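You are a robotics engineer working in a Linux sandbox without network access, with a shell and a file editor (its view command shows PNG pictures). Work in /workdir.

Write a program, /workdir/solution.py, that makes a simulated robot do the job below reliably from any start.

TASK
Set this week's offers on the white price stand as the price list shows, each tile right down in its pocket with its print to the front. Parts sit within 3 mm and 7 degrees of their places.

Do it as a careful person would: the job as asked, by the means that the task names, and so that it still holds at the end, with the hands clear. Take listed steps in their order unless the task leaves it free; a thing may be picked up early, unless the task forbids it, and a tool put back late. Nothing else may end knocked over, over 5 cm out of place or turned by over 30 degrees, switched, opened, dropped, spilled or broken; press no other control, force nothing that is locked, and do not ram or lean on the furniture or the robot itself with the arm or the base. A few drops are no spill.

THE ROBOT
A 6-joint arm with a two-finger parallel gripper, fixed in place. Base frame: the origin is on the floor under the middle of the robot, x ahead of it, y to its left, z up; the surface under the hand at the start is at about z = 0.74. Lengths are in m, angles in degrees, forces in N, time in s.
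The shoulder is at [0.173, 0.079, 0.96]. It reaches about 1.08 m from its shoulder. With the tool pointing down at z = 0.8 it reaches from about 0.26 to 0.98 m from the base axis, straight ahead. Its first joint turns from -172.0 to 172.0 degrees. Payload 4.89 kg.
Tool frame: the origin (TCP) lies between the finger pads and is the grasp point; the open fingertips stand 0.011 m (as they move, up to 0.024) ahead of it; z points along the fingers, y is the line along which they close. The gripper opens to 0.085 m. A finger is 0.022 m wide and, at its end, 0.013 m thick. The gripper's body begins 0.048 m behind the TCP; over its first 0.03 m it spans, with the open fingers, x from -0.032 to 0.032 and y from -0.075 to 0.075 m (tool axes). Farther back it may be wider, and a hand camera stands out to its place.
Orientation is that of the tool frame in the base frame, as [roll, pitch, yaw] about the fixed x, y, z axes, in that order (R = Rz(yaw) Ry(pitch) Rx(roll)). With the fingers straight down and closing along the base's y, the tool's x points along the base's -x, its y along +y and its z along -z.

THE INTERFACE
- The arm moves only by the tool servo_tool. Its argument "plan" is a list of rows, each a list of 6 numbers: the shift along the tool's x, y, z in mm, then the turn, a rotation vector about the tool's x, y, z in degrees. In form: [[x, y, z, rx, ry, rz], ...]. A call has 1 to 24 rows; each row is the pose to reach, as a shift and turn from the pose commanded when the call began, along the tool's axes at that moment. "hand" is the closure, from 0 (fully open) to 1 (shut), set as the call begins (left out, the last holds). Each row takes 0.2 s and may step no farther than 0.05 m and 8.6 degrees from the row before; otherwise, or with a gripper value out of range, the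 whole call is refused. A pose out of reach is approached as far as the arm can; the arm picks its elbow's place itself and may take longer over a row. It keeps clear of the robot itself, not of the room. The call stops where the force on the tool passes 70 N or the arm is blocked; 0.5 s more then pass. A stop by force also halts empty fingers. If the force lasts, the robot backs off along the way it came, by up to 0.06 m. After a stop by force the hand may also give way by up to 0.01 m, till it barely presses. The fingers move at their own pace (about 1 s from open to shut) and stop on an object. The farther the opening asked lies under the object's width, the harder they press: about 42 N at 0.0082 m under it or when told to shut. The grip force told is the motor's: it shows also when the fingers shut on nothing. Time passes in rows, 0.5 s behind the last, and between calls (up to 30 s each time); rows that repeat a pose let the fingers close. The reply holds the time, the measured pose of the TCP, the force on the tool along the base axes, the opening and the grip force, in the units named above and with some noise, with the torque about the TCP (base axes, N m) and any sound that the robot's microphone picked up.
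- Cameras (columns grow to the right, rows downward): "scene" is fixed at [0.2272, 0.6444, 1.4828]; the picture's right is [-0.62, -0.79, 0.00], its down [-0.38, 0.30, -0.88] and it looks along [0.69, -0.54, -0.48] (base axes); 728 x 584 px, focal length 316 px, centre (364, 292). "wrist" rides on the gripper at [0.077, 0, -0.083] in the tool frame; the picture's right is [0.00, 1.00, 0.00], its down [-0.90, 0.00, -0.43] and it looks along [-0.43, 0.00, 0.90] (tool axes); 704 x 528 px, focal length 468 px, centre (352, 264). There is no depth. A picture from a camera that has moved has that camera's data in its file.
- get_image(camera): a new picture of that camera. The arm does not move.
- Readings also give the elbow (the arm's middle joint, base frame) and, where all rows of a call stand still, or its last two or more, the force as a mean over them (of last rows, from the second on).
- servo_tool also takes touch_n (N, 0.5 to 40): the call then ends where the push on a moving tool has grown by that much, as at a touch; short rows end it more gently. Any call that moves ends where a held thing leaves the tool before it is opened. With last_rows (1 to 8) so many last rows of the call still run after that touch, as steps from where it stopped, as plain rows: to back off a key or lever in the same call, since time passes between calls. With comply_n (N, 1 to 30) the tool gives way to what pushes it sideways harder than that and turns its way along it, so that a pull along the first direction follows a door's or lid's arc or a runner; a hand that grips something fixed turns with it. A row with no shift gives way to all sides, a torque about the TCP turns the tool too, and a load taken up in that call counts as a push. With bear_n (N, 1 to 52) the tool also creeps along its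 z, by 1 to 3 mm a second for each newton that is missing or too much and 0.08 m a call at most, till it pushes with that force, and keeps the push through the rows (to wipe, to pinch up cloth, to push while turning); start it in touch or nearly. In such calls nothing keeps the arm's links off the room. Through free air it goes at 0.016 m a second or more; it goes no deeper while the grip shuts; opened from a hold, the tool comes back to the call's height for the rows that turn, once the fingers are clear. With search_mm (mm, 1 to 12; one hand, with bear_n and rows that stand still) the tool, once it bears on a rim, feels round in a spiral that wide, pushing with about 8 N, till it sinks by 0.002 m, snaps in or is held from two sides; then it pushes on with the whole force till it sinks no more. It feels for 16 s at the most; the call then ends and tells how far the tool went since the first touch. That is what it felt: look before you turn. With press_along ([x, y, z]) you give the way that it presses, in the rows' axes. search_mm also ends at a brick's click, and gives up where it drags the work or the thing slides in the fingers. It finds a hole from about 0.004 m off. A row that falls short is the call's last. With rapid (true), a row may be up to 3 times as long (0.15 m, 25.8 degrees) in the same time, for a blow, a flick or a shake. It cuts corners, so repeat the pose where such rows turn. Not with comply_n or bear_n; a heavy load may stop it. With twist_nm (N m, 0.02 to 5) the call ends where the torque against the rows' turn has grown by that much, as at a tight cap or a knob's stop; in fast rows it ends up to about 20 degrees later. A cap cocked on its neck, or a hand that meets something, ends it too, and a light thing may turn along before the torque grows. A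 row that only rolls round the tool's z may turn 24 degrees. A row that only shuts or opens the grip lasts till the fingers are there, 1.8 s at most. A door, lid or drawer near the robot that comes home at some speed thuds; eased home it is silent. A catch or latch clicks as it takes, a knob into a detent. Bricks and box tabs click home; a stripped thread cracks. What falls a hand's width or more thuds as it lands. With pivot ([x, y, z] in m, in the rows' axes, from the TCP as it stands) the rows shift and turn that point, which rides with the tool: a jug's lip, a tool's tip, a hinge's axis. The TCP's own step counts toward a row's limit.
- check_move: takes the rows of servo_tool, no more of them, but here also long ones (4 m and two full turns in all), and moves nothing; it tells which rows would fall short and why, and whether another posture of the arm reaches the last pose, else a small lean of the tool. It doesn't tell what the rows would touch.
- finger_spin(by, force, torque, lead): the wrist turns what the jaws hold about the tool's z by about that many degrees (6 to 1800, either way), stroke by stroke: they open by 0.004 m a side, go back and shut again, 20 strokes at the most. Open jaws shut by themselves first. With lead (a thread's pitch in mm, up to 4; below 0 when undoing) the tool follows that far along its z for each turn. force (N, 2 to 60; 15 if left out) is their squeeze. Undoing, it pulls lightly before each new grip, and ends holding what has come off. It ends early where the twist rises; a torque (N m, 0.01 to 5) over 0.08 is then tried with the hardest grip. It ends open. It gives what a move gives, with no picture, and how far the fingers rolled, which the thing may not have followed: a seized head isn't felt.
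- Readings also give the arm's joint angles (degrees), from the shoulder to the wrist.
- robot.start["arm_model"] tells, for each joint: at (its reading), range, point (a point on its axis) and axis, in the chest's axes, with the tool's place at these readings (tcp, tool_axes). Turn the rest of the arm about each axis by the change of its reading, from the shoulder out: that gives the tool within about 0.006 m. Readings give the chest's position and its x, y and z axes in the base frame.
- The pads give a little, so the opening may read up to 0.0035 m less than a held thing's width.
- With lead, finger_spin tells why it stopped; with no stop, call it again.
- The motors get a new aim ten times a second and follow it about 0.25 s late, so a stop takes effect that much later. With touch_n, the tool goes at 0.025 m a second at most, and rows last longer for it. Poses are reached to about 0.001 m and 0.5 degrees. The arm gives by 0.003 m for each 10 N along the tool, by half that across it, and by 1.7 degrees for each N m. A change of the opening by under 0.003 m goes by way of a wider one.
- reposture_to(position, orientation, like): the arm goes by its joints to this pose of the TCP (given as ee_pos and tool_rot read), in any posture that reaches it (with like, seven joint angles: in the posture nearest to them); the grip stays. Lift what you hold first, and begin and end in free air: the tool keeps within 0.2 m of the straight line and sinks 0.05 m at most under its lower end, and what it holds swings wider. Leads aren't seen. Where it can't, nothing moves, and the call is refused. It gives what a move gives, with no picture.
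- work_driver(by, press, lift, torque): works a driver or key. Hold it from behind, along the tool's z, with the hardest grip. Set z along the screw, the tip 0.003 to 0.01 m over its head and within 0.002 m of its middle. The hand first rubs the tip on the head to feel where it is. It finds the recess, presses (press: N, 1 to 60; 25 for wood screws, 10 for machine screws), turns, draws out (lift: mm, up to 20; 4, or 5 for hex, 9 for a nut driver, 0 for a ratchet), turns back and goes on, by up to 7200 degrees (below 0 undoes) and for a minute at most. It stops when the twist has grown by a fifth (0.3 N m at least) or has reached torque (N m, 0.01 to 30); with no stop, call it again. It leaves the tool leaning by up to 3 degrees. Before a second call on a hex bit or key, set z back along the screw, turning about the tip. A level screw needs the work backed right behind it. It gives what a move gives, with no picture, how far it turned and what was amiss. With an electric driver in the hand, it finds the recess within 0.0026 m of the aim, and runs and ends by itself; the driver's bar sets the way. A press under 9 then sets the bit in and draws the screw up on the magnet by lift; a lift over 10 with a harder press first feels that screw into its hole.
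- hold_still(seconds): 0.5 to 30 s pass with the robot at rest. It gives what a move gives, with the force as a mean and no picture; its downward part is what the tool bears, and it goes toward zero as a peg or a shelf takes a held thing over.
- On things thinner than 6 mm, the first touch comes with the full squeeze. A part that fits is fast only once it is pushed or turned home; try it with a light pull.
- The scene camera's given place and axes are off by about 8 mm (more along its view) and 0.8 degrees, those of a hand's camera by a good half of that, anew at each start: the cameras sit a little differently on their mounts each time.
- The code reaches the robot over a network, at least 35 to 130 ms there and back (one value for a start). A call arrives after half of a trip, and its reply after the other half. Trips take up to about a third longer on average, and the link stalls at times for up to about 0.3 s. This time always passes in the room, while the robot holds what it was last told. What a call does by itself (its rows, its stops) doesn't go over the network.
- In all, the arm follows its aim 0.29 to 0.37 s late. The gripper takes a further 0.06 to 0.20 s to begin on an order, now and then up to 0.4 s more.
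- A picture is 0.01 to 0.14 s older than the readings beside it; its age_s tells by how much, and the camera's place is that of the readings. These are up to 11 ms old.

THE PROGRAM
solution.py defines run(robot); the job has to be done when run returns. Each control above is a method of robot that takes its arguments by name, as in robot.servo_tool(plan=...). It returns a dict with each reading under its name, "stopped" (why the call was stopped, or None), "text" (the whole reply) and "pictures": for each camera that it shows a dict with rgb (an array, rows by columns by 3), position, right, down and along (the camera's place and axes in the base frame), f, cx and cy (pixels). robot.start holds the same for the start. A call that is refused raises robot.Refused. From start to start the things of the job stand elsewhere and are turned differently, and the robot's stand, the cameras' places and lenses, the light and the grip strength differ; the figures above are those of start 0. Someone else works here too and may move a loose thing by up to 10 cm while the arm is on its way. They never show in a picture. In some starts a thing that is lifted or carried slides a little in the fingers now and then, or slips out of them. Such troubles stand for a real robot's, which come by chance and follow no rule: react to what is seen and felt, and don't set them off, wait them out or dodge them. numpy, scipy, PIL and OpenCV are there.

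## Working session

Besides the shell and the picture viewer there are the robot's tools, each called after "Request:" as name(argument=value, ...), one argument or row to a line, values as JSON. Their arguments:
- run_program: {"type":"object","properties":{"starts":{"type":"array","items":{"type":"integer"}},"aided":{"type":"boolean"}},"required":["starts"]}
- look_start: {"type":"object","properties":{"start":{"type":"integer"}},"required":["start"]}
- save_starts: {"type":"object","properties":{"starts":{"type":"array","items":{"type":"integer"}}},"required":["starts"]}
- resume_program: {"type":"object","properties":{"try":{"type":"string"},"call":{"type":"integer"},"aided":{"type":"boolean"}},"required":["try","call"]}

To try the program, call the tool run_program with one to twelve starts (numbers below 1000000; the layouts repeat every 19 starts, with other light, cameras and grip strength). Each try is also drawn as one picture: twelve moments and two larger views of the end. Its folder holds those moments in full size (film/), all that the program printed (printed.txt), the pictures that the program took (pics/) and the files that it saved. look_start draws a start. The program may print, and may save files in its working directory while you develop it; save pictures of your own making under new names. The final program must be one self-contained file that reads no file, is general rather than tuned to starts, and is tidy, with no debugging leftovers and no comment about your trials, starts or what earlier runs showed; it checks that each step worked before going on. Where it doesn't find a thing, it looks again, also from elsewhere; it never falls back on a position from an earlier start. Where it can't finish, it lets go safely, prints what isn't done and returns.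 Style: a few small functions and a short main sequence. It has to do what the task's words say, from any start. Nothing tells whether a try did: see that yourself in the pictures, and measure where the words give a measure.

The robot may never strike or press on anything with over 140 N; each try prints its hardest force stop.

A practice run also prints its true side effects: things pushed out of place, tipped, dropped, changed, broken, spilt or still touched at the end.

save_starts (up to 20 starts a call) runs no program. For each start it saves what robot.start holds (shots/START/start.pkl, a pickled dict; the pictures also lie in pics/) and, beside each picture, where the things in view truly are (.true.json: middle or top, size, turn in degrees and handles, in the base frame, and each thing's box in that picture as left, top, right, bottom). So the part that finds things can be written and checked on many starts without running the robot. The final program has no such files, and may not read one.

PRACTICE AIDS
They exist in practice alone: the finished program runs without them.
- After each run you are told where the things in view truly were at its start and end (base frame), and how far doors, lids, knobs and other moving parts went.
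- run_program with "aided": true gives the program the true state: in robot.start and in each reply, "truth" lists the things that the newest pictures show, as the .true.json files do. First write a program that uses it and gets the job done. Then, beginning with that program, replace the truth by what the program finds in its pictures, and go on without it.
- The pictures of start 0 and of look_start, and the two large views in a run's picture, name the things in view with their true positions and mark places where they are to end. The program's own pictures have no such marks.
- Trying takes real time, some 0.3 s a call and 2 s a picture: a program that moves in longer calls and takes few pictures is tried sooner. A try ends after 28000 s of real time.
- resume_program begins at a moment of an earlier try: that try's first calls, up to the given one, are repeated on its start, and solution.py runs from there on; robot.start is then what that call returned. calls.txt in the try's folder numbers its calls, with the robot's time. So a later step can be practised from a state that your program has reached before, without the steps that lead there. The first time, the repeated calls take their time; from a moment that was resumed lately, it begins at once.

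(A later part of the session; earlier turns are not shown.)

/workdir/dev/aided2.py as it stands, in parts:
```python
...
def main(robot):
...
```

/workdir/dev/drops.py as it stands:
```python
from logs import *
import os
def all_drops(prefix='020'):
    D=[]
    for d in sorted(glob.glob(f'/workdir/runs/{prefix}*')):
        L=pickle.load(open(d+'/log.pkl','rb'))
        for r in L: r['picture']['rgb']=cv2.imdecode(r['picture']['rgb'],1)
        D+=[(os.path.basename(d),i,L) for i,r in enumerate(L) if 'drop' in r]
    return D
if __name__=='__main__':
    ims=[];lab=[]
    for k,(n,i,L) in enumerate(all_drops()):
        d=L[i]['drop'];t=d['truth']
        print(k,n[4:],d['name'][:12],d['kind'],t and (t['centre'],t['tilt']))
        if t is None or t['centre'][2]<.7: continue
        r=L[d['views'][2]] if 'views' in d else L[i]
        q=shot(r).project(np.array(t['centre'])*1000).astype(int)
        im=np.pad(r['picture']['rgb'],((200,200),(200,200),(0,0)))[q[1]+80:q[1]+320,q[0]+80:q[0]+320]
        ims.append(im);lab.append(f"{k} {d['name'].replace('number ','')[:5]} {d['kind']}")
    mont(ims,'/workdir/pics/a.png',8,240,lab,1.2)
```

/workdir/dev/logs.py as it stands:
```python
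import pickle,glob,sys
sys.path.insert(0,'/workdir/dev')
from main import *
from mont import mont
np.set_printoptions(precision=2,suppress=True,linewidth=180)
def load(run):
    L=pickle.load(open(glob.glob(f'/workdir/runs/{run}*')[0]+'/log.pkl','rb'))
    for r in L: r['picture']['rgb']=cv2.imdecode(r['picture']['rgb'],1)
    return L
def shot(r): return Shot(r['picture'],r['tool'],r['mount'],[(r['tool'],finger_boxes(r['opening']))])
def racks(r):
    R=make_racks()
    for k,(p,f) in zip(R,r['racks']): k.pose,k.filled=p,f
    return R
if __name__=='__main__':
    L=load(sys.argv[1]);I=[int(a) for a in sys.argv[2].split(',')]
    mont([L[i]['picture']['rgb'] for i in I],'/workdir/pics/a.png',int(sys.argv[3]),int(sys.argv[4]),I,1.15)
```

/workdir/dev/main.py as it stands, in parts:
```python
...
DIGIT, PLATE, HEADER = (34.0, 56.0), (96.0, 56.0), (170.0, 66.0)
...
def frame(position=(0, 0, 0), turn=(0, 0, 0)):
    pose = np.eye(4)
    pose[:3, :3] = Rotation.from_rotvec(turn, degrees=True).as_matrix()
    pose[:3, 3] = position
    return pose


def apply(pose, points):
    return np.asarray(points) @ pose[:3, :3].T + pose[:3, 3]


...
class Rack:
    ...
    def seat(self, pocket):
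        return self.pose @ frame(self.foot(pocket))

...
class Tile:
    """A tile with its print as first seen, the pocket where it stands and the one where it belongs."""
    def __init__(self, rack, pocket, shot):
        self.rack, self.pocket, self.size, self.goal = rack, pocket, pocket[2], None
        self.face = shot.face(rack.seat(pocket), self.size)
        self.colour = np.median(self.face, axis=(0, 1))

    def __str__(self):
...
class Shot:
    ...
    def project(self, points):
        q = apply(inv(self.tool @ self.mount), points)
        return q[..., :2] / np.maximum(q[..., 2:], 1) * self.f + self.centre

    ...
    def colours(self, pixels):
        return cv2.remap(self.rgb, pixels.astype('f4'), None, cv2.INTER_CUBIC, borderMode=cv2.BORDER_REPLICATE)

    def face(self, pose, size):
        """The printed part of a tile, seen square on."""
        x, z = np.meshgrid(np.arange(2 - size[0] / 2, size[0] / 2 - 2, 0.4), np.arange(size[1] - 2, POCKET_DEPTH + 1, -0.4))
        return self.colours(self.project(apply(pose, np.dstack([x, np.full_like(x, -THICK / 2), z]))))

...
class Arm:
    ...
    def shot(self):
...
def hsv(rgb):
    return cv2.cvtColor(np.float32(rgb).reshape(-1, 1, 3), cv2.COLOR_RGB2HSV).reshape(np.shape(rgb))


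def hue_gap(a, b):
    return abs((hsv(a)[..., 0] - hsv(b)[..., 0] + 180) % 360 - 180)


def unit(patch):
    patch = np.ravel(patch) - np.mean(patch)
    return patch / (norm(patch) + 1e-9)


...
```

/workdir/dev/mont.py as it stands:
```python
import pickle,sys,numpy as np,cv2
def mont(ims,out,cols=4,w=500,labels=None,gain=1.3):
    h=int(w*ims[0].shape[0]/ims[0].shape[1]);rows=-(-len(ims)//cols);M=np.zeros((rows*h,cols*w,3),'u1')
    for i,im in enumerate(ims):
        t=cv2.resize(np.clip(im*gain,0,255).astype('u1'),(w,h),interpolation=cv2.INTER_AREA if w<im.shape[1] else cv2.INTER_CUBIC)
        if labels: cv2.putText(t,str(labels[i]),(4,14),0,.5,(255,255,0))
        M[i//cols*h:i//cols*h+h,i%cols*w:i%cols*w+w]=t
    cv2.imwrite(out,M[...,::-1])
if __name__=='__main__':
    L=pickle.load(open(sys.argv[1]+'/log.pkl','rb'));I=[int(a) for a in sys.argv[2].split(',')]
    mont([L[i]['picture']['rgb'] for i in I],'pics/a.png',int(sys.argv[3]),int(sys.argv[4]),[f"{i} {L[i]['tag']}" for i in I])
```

View /workdir/pics/a.png

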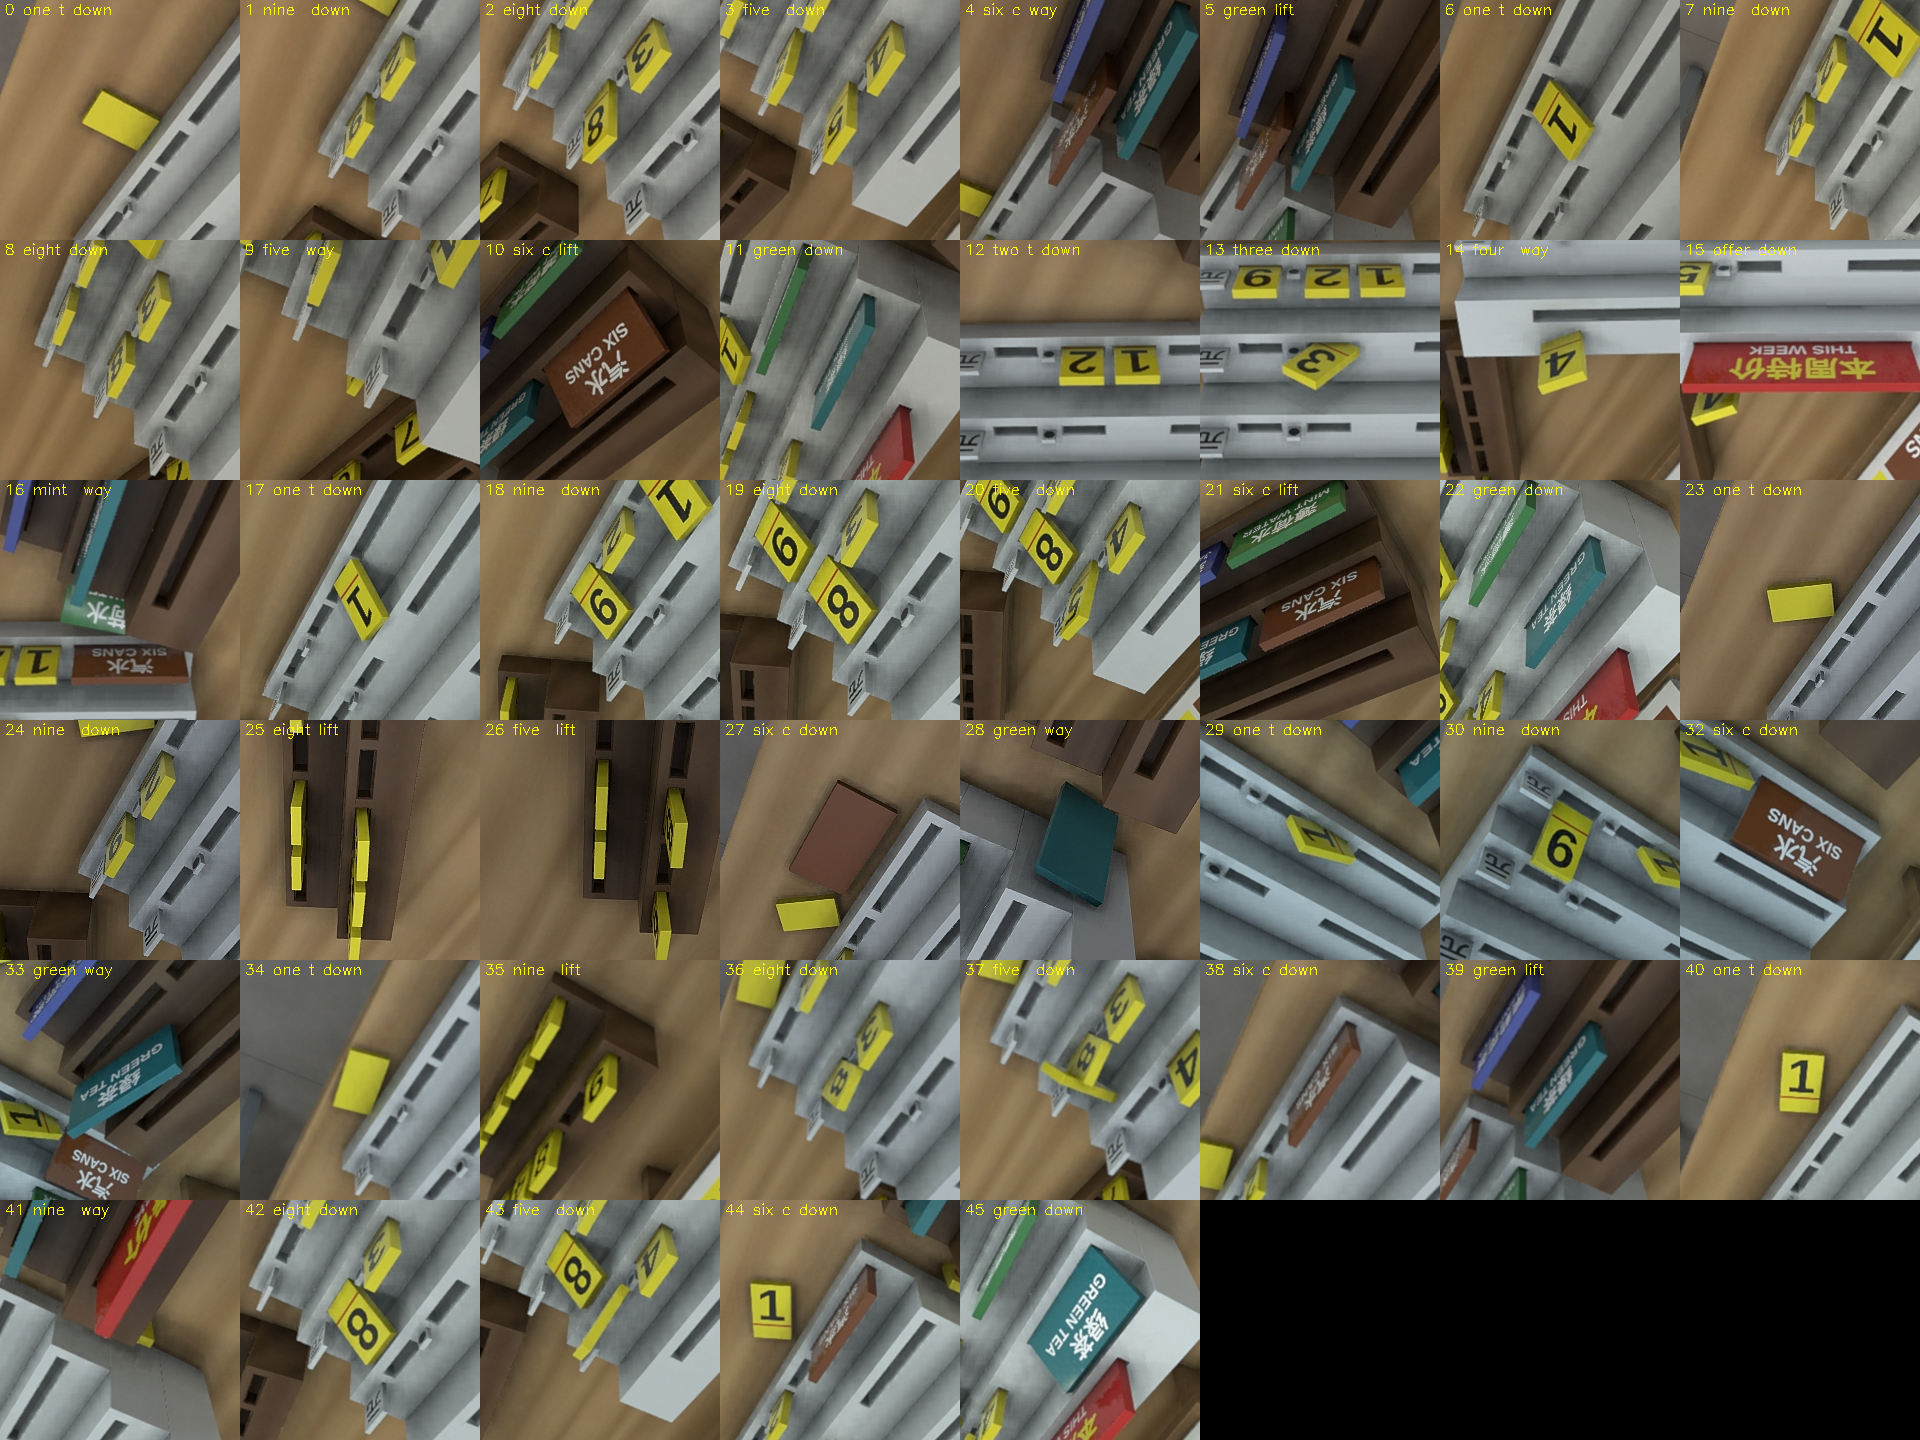

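```bash
cd /workdir; cat > dev/t13.py <<'E'
from drops import *
D=all_drops()
def tint(rgb):
    l=np.log(np.maximum(rgb,0)+6); return np.stack([l[...,0]-l[...,1],l[...,2]-l[...,1]],-1)
import matplotlib; matplotlib.use('Agg'); import matplotlib.pyplot as P
K=[4,10,27,32,21,38,0,6,28,16,15,45]
f,ax=P.subplots(3,4,figsize=(18,12))
for k,a in zip(K,ax.flat):
    n,i,L=D[k];d=L[i]['drop'];c=np.array(d['truth']['centre'])*1000
    for v in d['views']:
        s=shot(L[v]);q=s.project(c).astype(int);im=cv2.GaussianBlur(s.rgb,(0,0),1)
        p=im[max(0,q[1]-100):q[1]+100:3,max(0,q[0]-100):q[0]+100:3].reshape(-1,3);t=tint(p)
        a.scatter(t[:,0],t[:,1],c=np.clip(p/255*1.3,0,1),s=2)
    t=tint(d['colour']);a.plot(*t,'kx',ms=14);a.set_title(f"{k} {d['name']}")
    if 'six' in d['name']: a.set_xlim(-.1,.9);a.set_ylim(-.8,.2)
P.tight_layout();P.savefig('pics/a.png',dpi=90)
E
python3 dev/t13.py
```

```text
Traceback (most recent call last):
  File "/workdir/dev/t13.py", line 5, in <module>
    import matplotlib; matplotlib.use('Agg'); import matplotlib.pyplot as P
    ^^^^^^^^^^^^^^^^^
ModuleNotFoundError: No module named 'matplotlib'
```

```bash
cd /workdir; cat > dev/t13.py <<'E'
from drops import *
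D=all_drops()
def tint(rgb):
    l=np.log(np.maximum(rgb,0)+6); return np.stack([l[...,0]-l[...,1],l[...,2]-l[...,1]],-1)
K=[4,10,27,32,21,38,0,6,28,16,15,45];ims=[]
for k in K:
    n,i,L=D[k];d=L[i]['drop'];c=np.array(d['truth']['centre'])*1000
    I=np.full((400,400,3),255,'u1');sc=400 if 'six' in d['name'] else 120
    def px(t): return np.clip((np.array([60,100] if sc==400 else [200,130])+t*[sc,-sc]).astype(int),0,399)
    for v in d['views']:
        s=shot(L[v]);q=s.project(c).astype(int);im=cv2.GaussianBlur(s.rgb,(0,0),1)
        p=im[max(0,q[1]-100):q[1]+100:2,max(0,q[0]-100):q[0]+100:2].reshape(-1,3);t=px(tint(p))
        I[t[:,1],t[:,0]]=np.clip(p*1.3,0,255)
    cv2.drawMarker(I,tuple(map(int,px(tint(d['colour'])))),(0,0,255),0,16,2)
    ims.append(I)
mont(ims,'pics/a.png',4,400,K,1)
E
python3 dev/t13.py
```

```text
(no output)
```

View /workdir/pics/a.png

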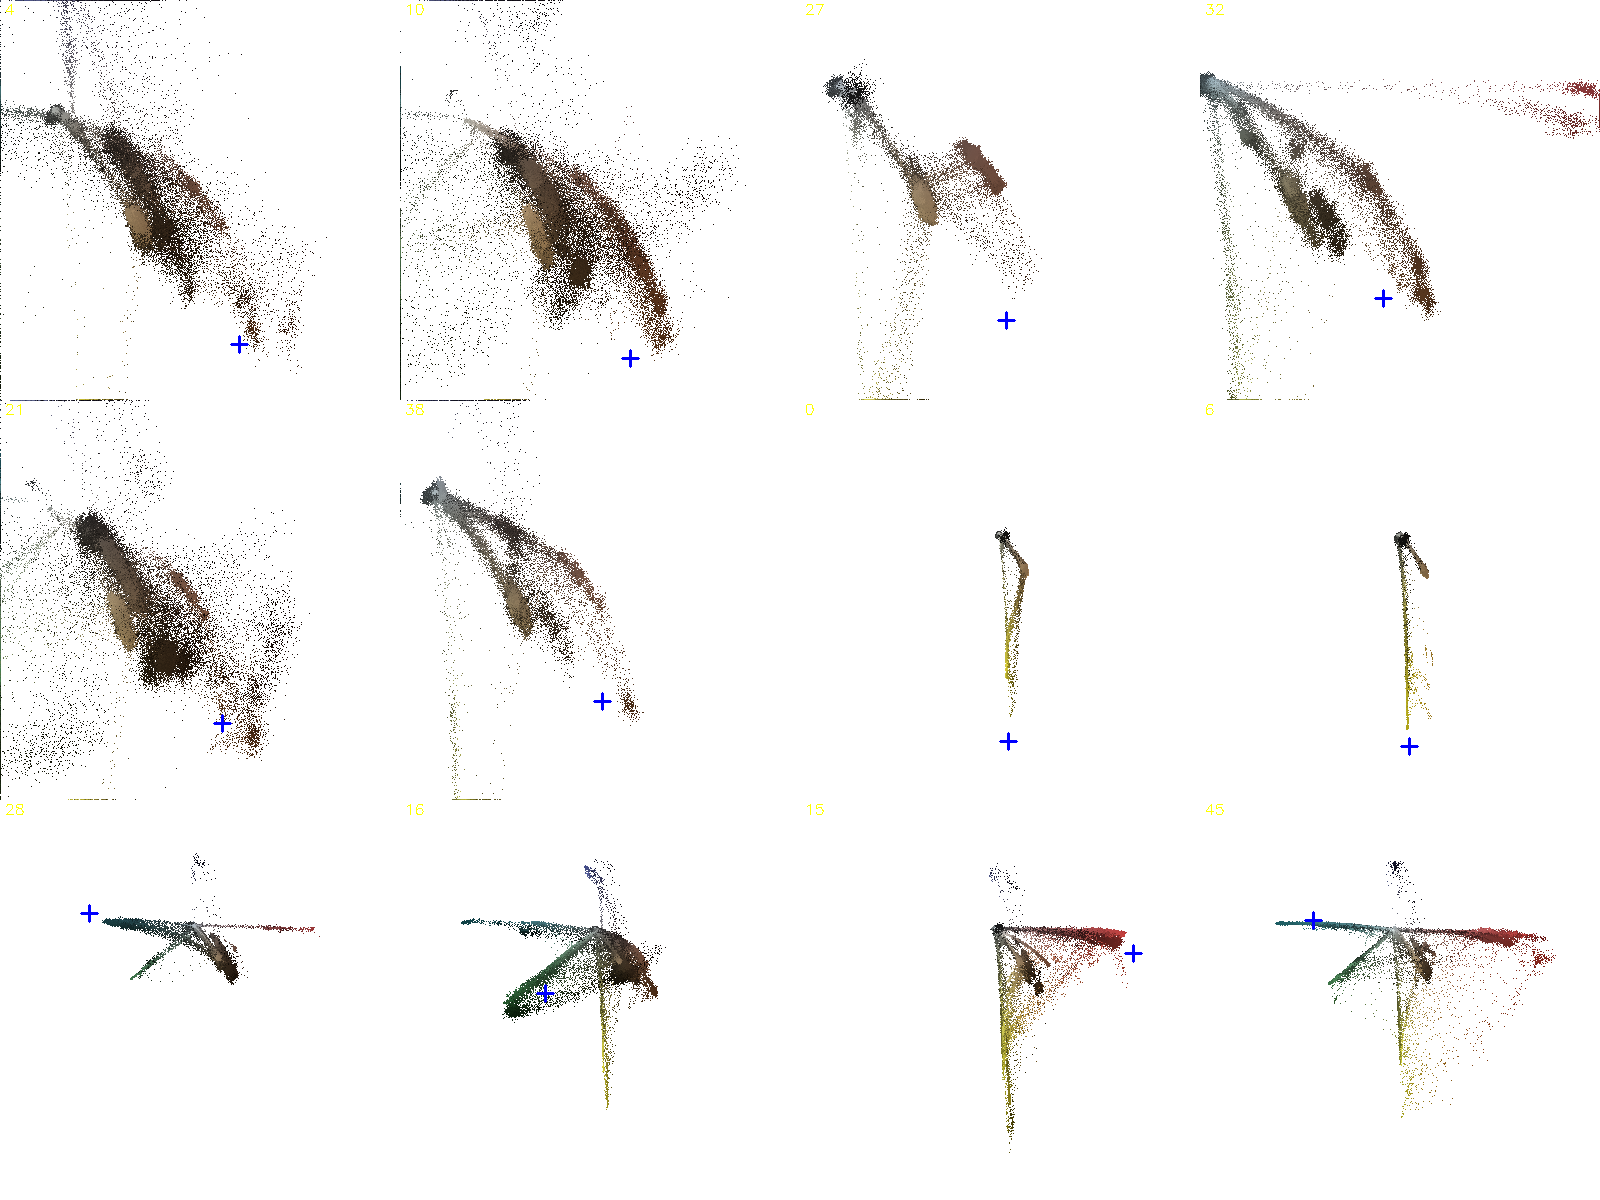

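```bash
cd /workdir; cat > dev/t14.py <<'E'
from logs import *
import os
for d in sorted(glob.glob('/workdir/runs/020*')):
    L=load(os.path.basename(d));r=L[10];s=shot(r);t=r['truth']['price list']
    yellow=[x['drop']['colour'] for x in L if 'drop' in x][0]
    rgb=s.rgb
    cells = (hue_gap(rgb, yellow) < 12) & (hsv(rgb)[..., 1] > 0.45) & (rgb.max(2) > 60)
    Q=[]
    for contour in cv2.findContours(np.uint8(cells), cv2.RETR_EXTERNAL, cv2.CHAIN_APPROX_SIMPLE)[0]:
        hull = cv2.convexHull(contour)
        quad = cv2.approxPolyDP(hull, 0.02 * cv2.arcLength(hull, True), True)[:, 0]
        if len(quad) == 4 and cv2.contourArea(contour) > max(2000, 0.85 * cv2.contourArea(hull)): Q.append(quad)
    q=min(Q,key=lambda q:q[:,1].mean());q=q[np.argsort(q[:,1])]
    c=np.array(t['centre'])*1000
    th=np.radians(t['tilt']);n=np.array([-np.cos(th),0,np.sin(th)]);n=frame(turn=(0,0,t['yaw']+90))[:3,:3]@n
    rays=np.c_[(q-s.centre)/s.f,np.ones(4)]@(s.tool@s.mount)[:3,:3].T
    P=s.eye+rays*(((c+2*n-s.eye)@n)/(rays@n))[:,None]
    print(d[-7:],t['centre'],t['size'],t['yaw'],t['tilt'],t['foot_top_z'],(P-[c[0],c[1],0]).round().tolist())
E
python3 dev/t14.py
```

```text
Traceback (most recent call last):
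  File "/workdir/dev/t14.py", line 4, in <module>
    L=load(os.path.basename(d));r=L[10];s=shot(r);t=r['truth']['price list']
                                                    ~~~~~~~~~~^^^^^^^^^^^^^^
KeyError: 'price list'
```

```bash
cd /workdir; sed -i "s/t=r\['truth'\]\['price list'\]/t=[x['truth']['price list'] for x in L if 'price list' in x['truth']]\n    if not t: continue\n    t=t[0]/" dev/t14.py; python3 dev/t14.py
```

```text
_start0 [0.895, -0.412, 0.953] [0.42, 0.193, 0.265] -90.0 0 [0.82, 1.085] [[-2.0, -234.0, 733.0], [-2.0, -14.0, 736.0], [-2.0, -219.0, 823.0], [-2.0, -15.0, 825.0]]
start11 [0.786, -0.505, 0.953] [0.42, 0.193, 0.265] -90.0 0 [0.82, 1.085] [[-2.0, -49.0, 695.0], [-2.0, -286.0, 696.0], [-2.0, -34.0, 805.0], [-2.0, -250.0, 804.0]]
start13 [0.847, -0.42, 0.953] [0.42, 0.193, 0.265] -90.0 0 [0.82, 1.085] [[-2.0, -17.0, 724.0], [-2.0, -243.0, 724.0], [-2.0, -14.0, 818.0], [-2.0, -224.0, 818.0]]
_start2 [0.99, -0.371, 0.953] [0.42, 0.193, 0.265] -89.0 0 [0.82, 1.085] [[-2.0, -5.0, 756.0], [2.0, -216.0, 753.0], [-2.0, -9.0, 835.0], [2.0, -207.0, 833.0]]
_start3 [0.847, -0.47, 0.953] [0.42, 0.193, 0.265] -90.0 0 [0.82, 1.085] [[-2.0, -256.0, 721.0], [-2.0, -29.0, 725.0], [-2.0, -233.0, 817.0], [-2.0, -25.0, 819.0]]
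_start4 [0.789, -0.455, 0.953] [0.42, 0.193, 0.265] -91.0 0 [0.82, 1.085] [[-7.0, -266.0, 697.0], [-2.0, -28.0, 696.0], [-6.0, -237.0, 804.0], [-2.0, -21.0, 804.0]]
_start5 [0.947, -0.37, 0.953] [0.42, 0.193, 0.265] -90.0 0 [0.82, 1.085] [[-2.0, -6.0, 752.0], [-2.0, -219.0, 751.0], [-2.0, -211.0, 827.0], [-2.0, -10.0, 833.0]]
_start7 [0.897, -0.32, 0.953] [0.42, 0.193, 0.265] -90.0 0 [0.82, 1.085] [[-2.0, 8.0, 741.0], [-2.0, -212.0, 740.0], [-2.0, 1.0, 826.0], [-2.0, -204.0, 826.0]]
```

```bash
cd /workdir; sed -i "s/th=np.radians(t\['tilt'\])/th=np.radians(35.6)/" dev/t14.py; python3 dev/t14.py | cut -d']' -f4-; python3 - <<'E'
import sys; sys.path.insert(0,'dev')
from logs import *
L=load('020_start4');B=load('020_start11')
mont([L[10]['picture']['rgb'][::-1,::-1],L[5]['picture']['rgb'],L[6]['picture']['rgb'],B[7]['picture']['rgb']],'pics/a.png',2,600)
E
```

```text
 [[-87.0, -188.0, 834.0], [-87.0, -9.0, 836.0], [-57.0, -191.0, 877.0], [-56.0, -12.0, 878.0]]
 [[-87.0, -9.0, 835.0], [-87.0, -189.0, 835.0], [-57.0, -11.0, 877.0], [-57.0, -193.0, 877.0]]
 [[-86.0, -9.0, 836.0], [-86.0, -188.0, 836.0], [-56.0, -9.0, 878.0], [-56.0, -191.0, 878.0]]
 [[-87.0, -9.0, 835.0], [-84.0, -187.0, 834.0], [-56.0, -11.0, 878.0], [-54.0, -189.0, 877.0]]
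 [[-87.0, -189.0, 835.0], [-86.0, -9.0, 837.0], [-57.0, -192.0, 877.0], [-56.0, -13.0, 878.0]]
 [[-90.0, -188.0, 836.0], [-87.0, -8.0, 835.0], [-60.0, -191.0, 877.0], [-57.0, -10.0, 877.0]]
 [[-86.0, -11.0, 837.0], [-86.0, -188.0, 836.0], [-58.0, -191.0, 876.0], [-55.0, -12.0, 879.0]]
 [[-86.0, -9.0, 837.0], [-86.0, -189.0, 837.0], [-56.0, -9.0, 878.0], [-56.0, -189.0, 878.0]]
```

View /workdir/pics/a.png

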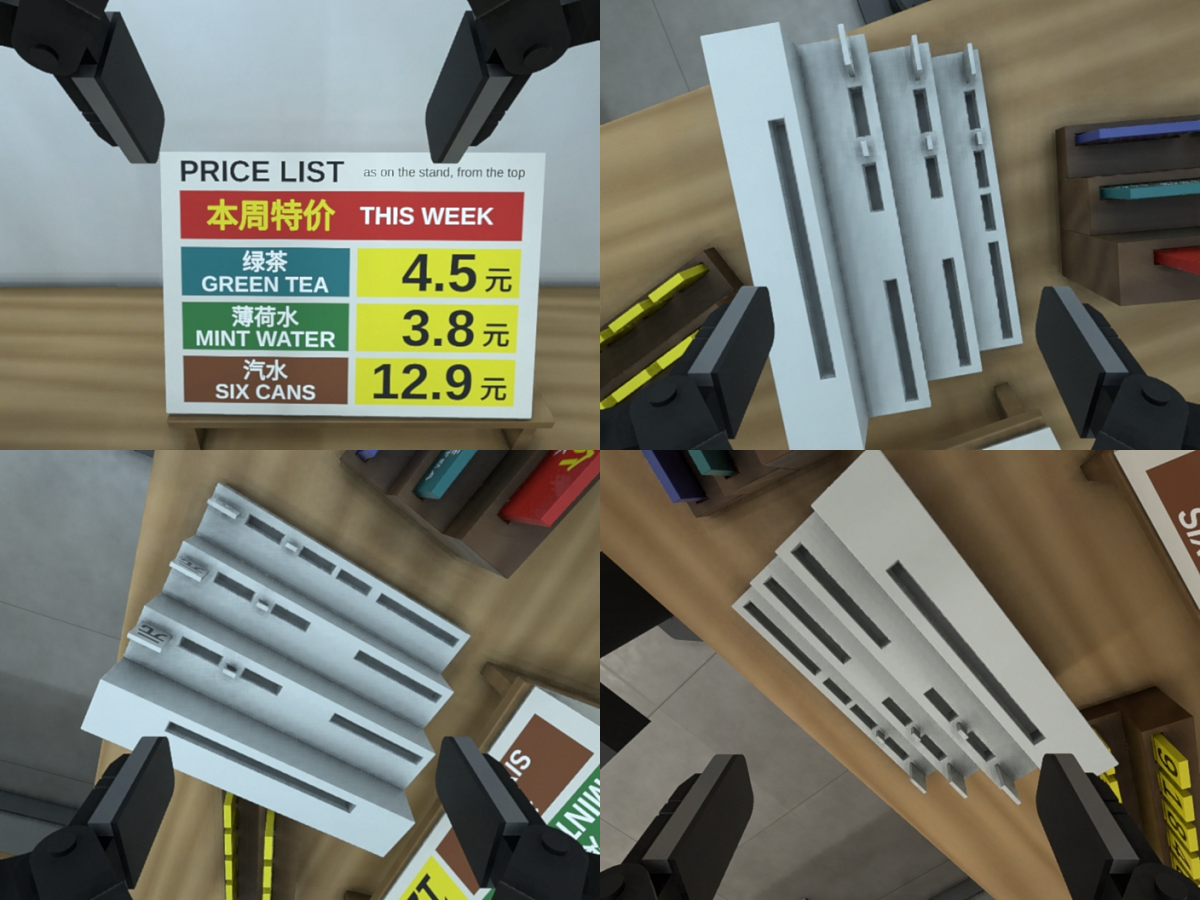

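```bash
cd /workdir; sed -i "s/bounds, 'rand1bin', 200, 12, /bounds, strategy='rand1bin', maxiter=150, popsize=12, /" dev/rec.py; time python3 dev/t15.py 0,1,2,4,9,10,16,27,28,41
```

```text
0 number one spot   4 5.0 | e0.5 q0.85 -555/-545 | e0.5 q0.85 -557/-545 | e0.5 q0.85 -554/-545 | [0.42 0.  ] t 7 1 8 1
1 number nin spot  12 3.5 | e0.4 q0.90 -201/-192 | e0.4 q0.90 -200/-192 | e0.5 q0.90 -200/-192 | [0.98 0.34] t 6 1 8 1
2 number eig spot   5 4.0 | e0.4 q0.93 -240/-234 | e0.4 q0.93 -238/-233 | e0.4 q0.93 -238/-234 | [0.93 0.51]
4 six cans n spot  36 1.3 | e35.7 q0.34 -20/-13 | e44.2 q0.35 -10/-8 | e74.6 q0.30 -5/-1 | [0.29 0.07]
9 number fiv spot  20 2.2 | e1.0 q0.93 -126/-118 | e1.0 q0.93 -126/-118 | e1.0 q0.93 -126/-118 | [0.94 0.27]
10 six cans n spot  58 0.6 | e39.3 q0.23 -4/-1 | e52.8 q0.23 -4/10 | e42.9 q0.23 -3/-3 | [0 0]
16 mint water spot  41 2.0 | e24.2 q0.50 -82/-74 | e24.2 q0.49 -74/-73 | e28.0 q0.59 -84/-63 | [0 0]
27 six cans n spot 195 0.2 | e212.3 q0.26 -35/-24 | e211.0 q0.28 -35/-6 | e215.3 q0.22 -36/-8 | [0.15 0.08]
28 green tea  spot  12 1.8 | e0.5 q0.92 -114/-91 | e0.5 q0.91 -113/-91 | e0.5 q0.92 -114/-91 | [0.22 0.2 ]
41 number nin spot 171 2.3 | e177.7 q0.76 -508/-481 | e177.7 q0.76 -512/-481 | e177.7 q0.76 -511/-481 | [0.34 0.22]
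real	1m38.958s
user	2m50.291s
sys	0m4.314s
```

```bash
cd /workdir; cat > dev/t16.py <<'E'
from t15 import *
ims=[]
for k in map(int,sys.argv[1].split(',')):
    sc,tile,d,shots=setup(k);c=np.array(d['truth']['centre'])*1000
    print(k,'white',sc.white,'own',hsv((tile.colour/sc.white)**2.2),tile.colour)
    for s in shots[:6]:
        H=hsv((cv2.GaussianBlur(s.rgb,(0,0),1)/sc.white)**2.2);q=s.project(c).astype(int)
        h=np.clip(wrap(H[...,0])*8,0,255).astype('u1');V=cv2.applyColorMap(h,cv2.COLORMAP_JET)[...,::-1]
        cr=lambda im:np.pad(im,((200,200),(200,200),(0,0)))[q[1]+110:q[1]+290,q[0]+110:q[0]+290]
        ims.append(np.vstack([cr(s.rgb)*1.3,cr(V)]))
        if s is shots[0]: print('   at',np.median(H[q[1]-4:q[1]+4,q[0]-4:q[0]+4],(0,1)))
mont(ims,'pics/a.png',12,160,None,1)
E
python3 dev/t16.py 4,10,27,16,21,32
```

```text
4 white [151.22 153.   148.49] own [16.46  0.93  0.15] [63.1  38.14 17.95]
   at [13.41  0.73  0.25]
10 white [143.17 145.16 139.4 ] own [17.35  0.94  0.11] [51.95 31.81 13.79]
   at [16.75  0.6   0.33]
27 white [135.56 142.77 147.59] own [18.41  0.93  0.14] [55.86 36.91 18.7 ]
   at [13.28  0.71  0.43]
16 white [164.62 171.77 174.08] own [112.15   0.74   0.13] [40.32 67.09 36.96]
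   at [122.19   0.55   0.12]
21 white [157.18 165.76 164.3 ] own [16.39  0.92  0.16] [68.91 43.88 22.54]
   at [13.53  0.74  0.28]
32 white [155.11 175.74 184.33] own [17.53  0.92  0.1 ] [55.01 38.77 21.23]
   at [16.68  0.51  0.22]
```

View /workdir/pics/a.png

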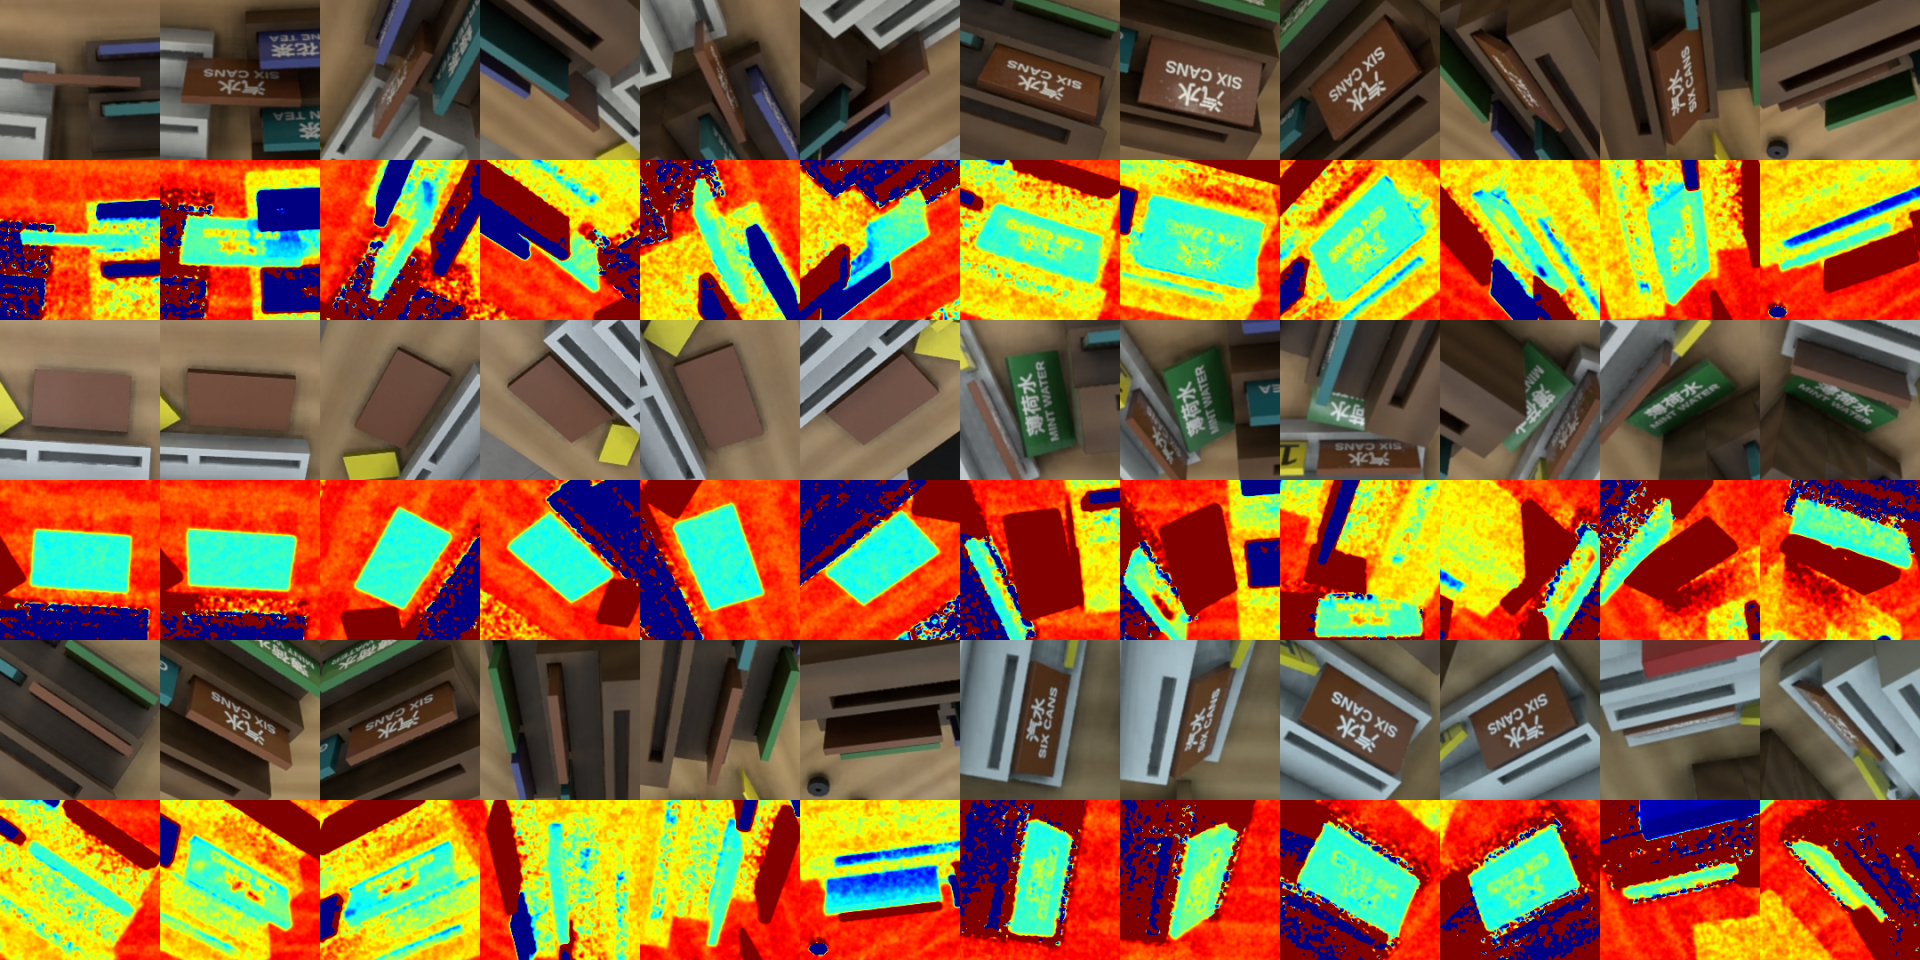

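```bash
cd /workdir; python3 - <<'E'
s=open('dev/main.py').read()
s=s.replace('''        self.colour = np.median(self.face, axis=(0, 1))
''','''        self.colour = shot.colour_along(rack.seat(pocket), self.size[0] / 2 - 3, 0, self.size[1])
''')
s=s.replace('''    def face(self, pose, size):''','''    def colour_along(self, pose, half_width, y, z):
        line = np.linspace((-half_width, y, z), (half_width, y, z), 30)
        return np.median(self.colours(self.project(apply(pose, line[None]))), axis=(0, 1))

    def face(self, pose, size):''')
open('dev/main.py','w').write(s)
s=open('dev/t15.py').read()
s=s.replace("    return sc,tile,d,","""    for j,rk in ((8,1),(9,2)):
        rack=racks(L[10])[rk];s=shot(L[j])
        for p in rack.pockets:
            T=Tile(rack,p,s)
            if T.size==tile.size and unit(T.face[...,1])@unit(tile.face[...,1])>.97: tile.colour=T.colour
    return sc,tile,d,""")
s=s.replace("F=fit_loose(tile,shots,votes,spot,sc.solids())","F=fit_loose(tile,shots,votes,spot,sc.solids())")
s=s.replace("    s=shot(L[3]);","""    for j in range(k):
        if D[j][0]==n and D[j][2][D[j][1]]['drop']['truth']['centre'][2]>.7:
            e=D[j][2][D[j][1]]['drop'];EXTRA.append((frame(np.array(e['truth']['centre'])*1000),[((-24,-24,-26),(24,24,29))])) if e['size']==DIGIT==d['size'] and norm(np.subtract(e['truth']['centre'],d['truth']['centre']))>.06 else 0
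    ex=list(EXTRA);EXTRA.clear();col=sc.coloured;sc.coloured=lambda:col()+ex
    s=shot(L[3]);""").replace("D=all_drops()","D=all_drops();EXTRA=[]")
open('dev/t15.py','w').write(s)
E
sed -i 's/WOOD_HUE = 24/WOOD_HUE = 23/' dev/rec.py; time python3 dev/t15.py
```

```text
0 number one spot   4 5.0 | e0.5 q0.85 -544/-541 | e0.5 q0.85 -548/-541 | e0.5 q0.85 -544/-541 | [0.42 0.  ] t 6 0 6 1
1 number nin spot  12 3.5 | e0.5 q0.91 -199/-190 | e0.5 q0.90 -200/-190 | e0.4 q0.90 -198/-190 | [0.98 0.34] t 6 0 6 1
2 number eig spot   8 3.5 | e0.4 q0.93 -213/-209 | e0.4 q0.94 -214/-209 | e0.4 q0.93 -214/-209 | [0.93 0.51]
3 number fiv spot  15 2.1 | e0.4 q0.93 -129/-127 | e0.4 q0.93 -129/-126 | e0.4 q0.92 -129/-127 | [0.94 0.31]
4 six cans n spot  33 2.4 | e0.8 q0.88 -34/-39 | e0.8 q0.88 -49/-38 | e0.8 q0.88 -53/-39 | [0.84 0.04]
5 green tea  spot  37 2.0 | e51.6 q0.00 -1/-1 | e60.0 q0.00 -0/-0 | e54.7 q0.00 -0/-0 | [0 0]
6 number one spot   5 4.2 | e1.4 q0.85 -377/-373 | e1.4 q0.85 -377/-373 | e1.4 q0.85 -378/-373 | [0.93 0.31]
7 number nin spot   8 3.9 | e1.2 q0.89 -219/-209 | e1.2 q0.89 -221/-209 | e1.2 q0.89 -221/-209 | [0.93 0.35]
8 number eig spot   2 3.1 | e1.4 q0.90 -164/-150 | e1.4 q0.90 -162/-150 | e1.4 q0.90 -162/-150 | [0.96 0.56]
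9 number fiv spot  24 1.6 | e1.0 q0.93 -67/-53 | e1.0 q0.93 -66/-53 | e1.0 q0.93 -66/-53 | [0.94 0.27]
10 six cans n spot  39 3.1 | e4.0 q0.57 -193/-177 | e2.5 q0.50 -196/-176 | e4.0 q0.58 -195/-178 | [0.36 0.22]
11 green tea  spot  32 1.0 | e27.2 q0.23 -24/-21 | e19.1 q0.28 -25/-11 | e1.6 q0.91 -38/-26 | [0.98 0.38]
12 number two spot   8 3.6 | e1.1 q0.91 -201/-190 | e1.1 q0.92 -200/-190 | e1.1 q0.92 -203/-190 | [0.98 0.35]
13 number thr spot   4 2.8 | e1.0 q0.92 -187/-185 | e1.0 q0.92 -189/-185 | e1.0 q0.92 -190/-186 | [0.95 0.23]
14 number fou spot  12 3.0 | e1.1 q0.90 -202/-201 | e1.1 q0.90 -202/-202 | e1.1 q0.90 -203/-202 | [0.94 0.38]
15 offer head spot  69 2.0 | e6.1 q0.67 -65/-58 | e6.1 q0.67 -65/-58 | e6.1 q0.67 -64/-58 | [0.68 0.2 ]
16 mint water spot  38 2.2 | e23.9 q0.40 -81/-64 | e20.9 q0.41 -78/-63 | e24.2 q0.47 -80/-68 | [0 0]
17 number one spot   4 3.9 | e1.1 q0.82 -348/-354 | e1.1 q0.81 -352/-354 | e1.1 q0.82 -348/-354 | [0.91 0.47]
18 number nin spot   4 4.3 | e1.1 q0.94 -372/-360 | e1.1 q0.94 -372/-360 | e1.1 q0.94 -369/-360 | [0.93 0.37]
19 number eig spot   4 3.4 | e2.3 q0.59 -281/-261 | e1.6 q0.89 -283/-275 | e1.6 q0.89 -282/-275 | [0.93 0.56]
20 number fiv spot  49 4.2 | e57.6 q0.85 -358/-339 | e57.6 q0.85 -357/-339 | e57.6 q0.85 -353/-339 | [0.74 0.34]
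21 six cans n spot  42 2.1 | e28.7 q0.63 -34/-27 | e28.6 q0.64 -34/-24 | e5.3 q0.36 -58/-41 | [0.51 0.21]
22 green tea  spot  38 1.9 | e29.4 q0.70 -25/-15 | e14.5 q0.36 -12/-10 | e25.8 q0.26 -4/-1 | [0 0]
23 number one spot   4 4.9 | e0.3 q0.79 -532/-529 | e0.3 q0.79 -533/-529 | e0.3 q0.79 -534/-529 | [0.28 0.  ]
24 number nin spot  12 3.4 | e0.6 q0.91 -192/-184 | e0.6 q0.91 -193/-184 | e0.6 q0.91 -192/-184 | [0.94 0.4 ]
25 number eig spot   2 2.6 | e0.4 q0.90 -155/-141 | e0.4 q0.90 -155/-141 | e0.4 q0.90 -154/-141 | [0.97 0.49]
26 number fiv spot  16 2.9 | e0.7 q0.95 -119/-117 | e0.7 q0.95 -121/-117 | e15.0 q0.78 -122/-115 | [0.98 0.31]
27 six cans n spot  12 5.0 | e0.3 q0.89 -424/-413 | e0.3 q0.89 -428/-413 | e0.3 q0.89 -426/-413 | [0.22 0.  ]
28 green tea  spot  11 2.0 | e0.5 q0.92 -143/-130 | e3.2 q0.54 -143/-127 | e3.4 q0.57 -144/-126 | [0.22 0.2 ]
29 number one spot   8 3.4 | e1.0 q0.96 -262/-259 | e1.0 q0.96 -262/-258 | e1.0 q0.96 -263/-258 | [0.87 0.24]
30 number nin spot   9 4.0 | e1.3 q0.89 -336/-333 | e1.3 q0.89 -334/-333 | e1.3 q0.89 -335/-333 | [0.92 0.34]
32 six cans n spot  32 2.3 | e2.3 q0.57 -121/-94 | e2.3 q0.57 -122/-92 | e2.3 q0.57 -120/-92 | [0.43 0.31]
33 green tea  spot  41 1.9 | e30.0 q0.60 -33/-27 | e33.2 q0.38 -35/-30 | e1.8 q0.85 -53/-40 | [0.94 0.23]
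34 number one spot   7 4.9 | e0.9 q0.78 -558/-549 | e0.8 q0.79 -556/-550 | e0.8 q0.78 -556/-550 | [0.01 0.  ]
35 number nin spot   4 2.0 | e1.4 q0.82 -99/-91 | e1.4 q0.82 -99/-91 | e1.4 q0.82 -99/-91 | [0.97 0.31]
36 number eig spot   7 3.6 | e1.0 q0.84 -222/-217 | e1.0 q0.84 -222/-217 | e1.0 q0.83 -222/-217 | [0.95 0.47]
37 number fiv spot   6 4.6 | e14.4 q0.33 -310/-301 | e13.9 q0.36 -310/-307 | e13.4 q0.30 -309/-304 | [0.11 0.1 ]
38 six cans n spot  34 2.1 | e55.7 q0.00 -0/-0 | e60.0 q0.00 -0/-0 | e52.8 q0.00 -0/-0 | [0 0]
39 green tea  spot  34 2.7 | e68.1 q0.00 -0/-0 | e30.9 q0.23 -9/-9 | e77.2 q0.00 -0/-0 | [0 0]
40 number one spot   8 4.8 | e0.8 q0.80 -538/-532 | e0.8 q0.80 -538/-532 | e0.8 q0.80 -537/-532 | [0.93 0.16]
41 number nin spot  25 1.2 | e0.6 q0.96 -74/-45 | e0.6 q0.96 -73/-45 | e0.6 q0.96 -73/-45 | [0.59 0.31]
42 number eig spot  13 3.7 | e0.7 q0.88 -301/-297 | e3.9 q0.66 -302/-295 | e3.9 q0.66 -302/-296 | [0.93 0.45]
43 number fiv spot  40 3.9 | e34.4 q0.38 -322/-312 | e37.4 q0.48 -323/-276 | e36.5 q0.47 -323/-297 | [0.47 0.23]
44 six cans n spot  35 1.8 | e54.5 q0.00 -0/-0 | e56.9 q0.00 -0/-0 | e56.4 q0.00 -0/-0 | [0 0]
45 green tea  spot  36 2.9 | e0.3 q0.88 -152/-123 | e0.3 q0.87 -151/-123 | e0.3 q0.88 -151/-123 | [0.91 0.02]
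real	6m28.635s
user	12m14.974s
sys	0m10.099s
```

```bash
cd /workdir; python3 - <<'E'
s=open('dev/rec.py').read()
i=s.index("    match = (abs(wrap");j=s.index("    free[[0, -1]]")
s=s[:i]+'''    match = (abs(wrap(hue - own)) < min(18, abs(wrap(own - WOOD_HUE)) / 3)) & (saturation > 0.35) & (light > 0.01)
    rays = shot.unproject(2 * np.argwhere(np.ones_like(match))[:, ::-1])
    free, known = (first_hit(shot.eye, rays, solids).reshape(match.shape) for solids in (scene.solids() + shot.blinds, scene.coloured()))
    verdict = np.where(match | np.isfinite(known) & False, 0, -0.7)
    patches = np.uint8(ndimage.binary_opening(match & np.isinf(known), np.ones((2, 2))))
    for contour in cv2.findContours(patches, cv2.RETR_EXTERNAL, cv2.CHAIN_APPROX_SIMPLE)[0]:
        cv2.fillConvexPoly(verdict, cv2.convexHull(contour), 1)
'''+s[j:]
s=s.replace("def likeliest(votes, spot):","def likeliest(tile, votes, spot):").replace("astype(float), 1.5)","astype(float), tile.size[0] / 20)")
open('dev/rec.py','w').write(s)
E
sed -i 's/likeliest(votes/likeliest(tile,votes/' dev/t15.py
cat > dev/t16.py <<'E'
from t15 import *
def row(k):
    ims=[]
    sc,tile,d,shots=setup(k);c=np.array(d['truth']['centre'])*1000
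    for s in shots[:6]:
        V=np.dstack([cv2.resize(witness(s,tile,sc).verdict,None,fx=2,fy=2,interpolation=0)*140+110]*3);q=s.project(c).astype(int)
        cr=lambda im:np.pad(im,((200,200),(200,200),(0,0)))[q[1]+110:q[1]+290,q[0]+110:q[0]+290]
        ims.append(np.vstack([cr(s.rgb)*1.3,cr(V)]))
    return ims
mont(sum(mp.Pool(2).map(row,list(map(int,sys.argv[1].split(',')))),[]),'pics/a.png',12,150,None,1)
E
python3 dev/t16.py 5,10,15,16,21,32,38,22
```

```text
(no output)
```

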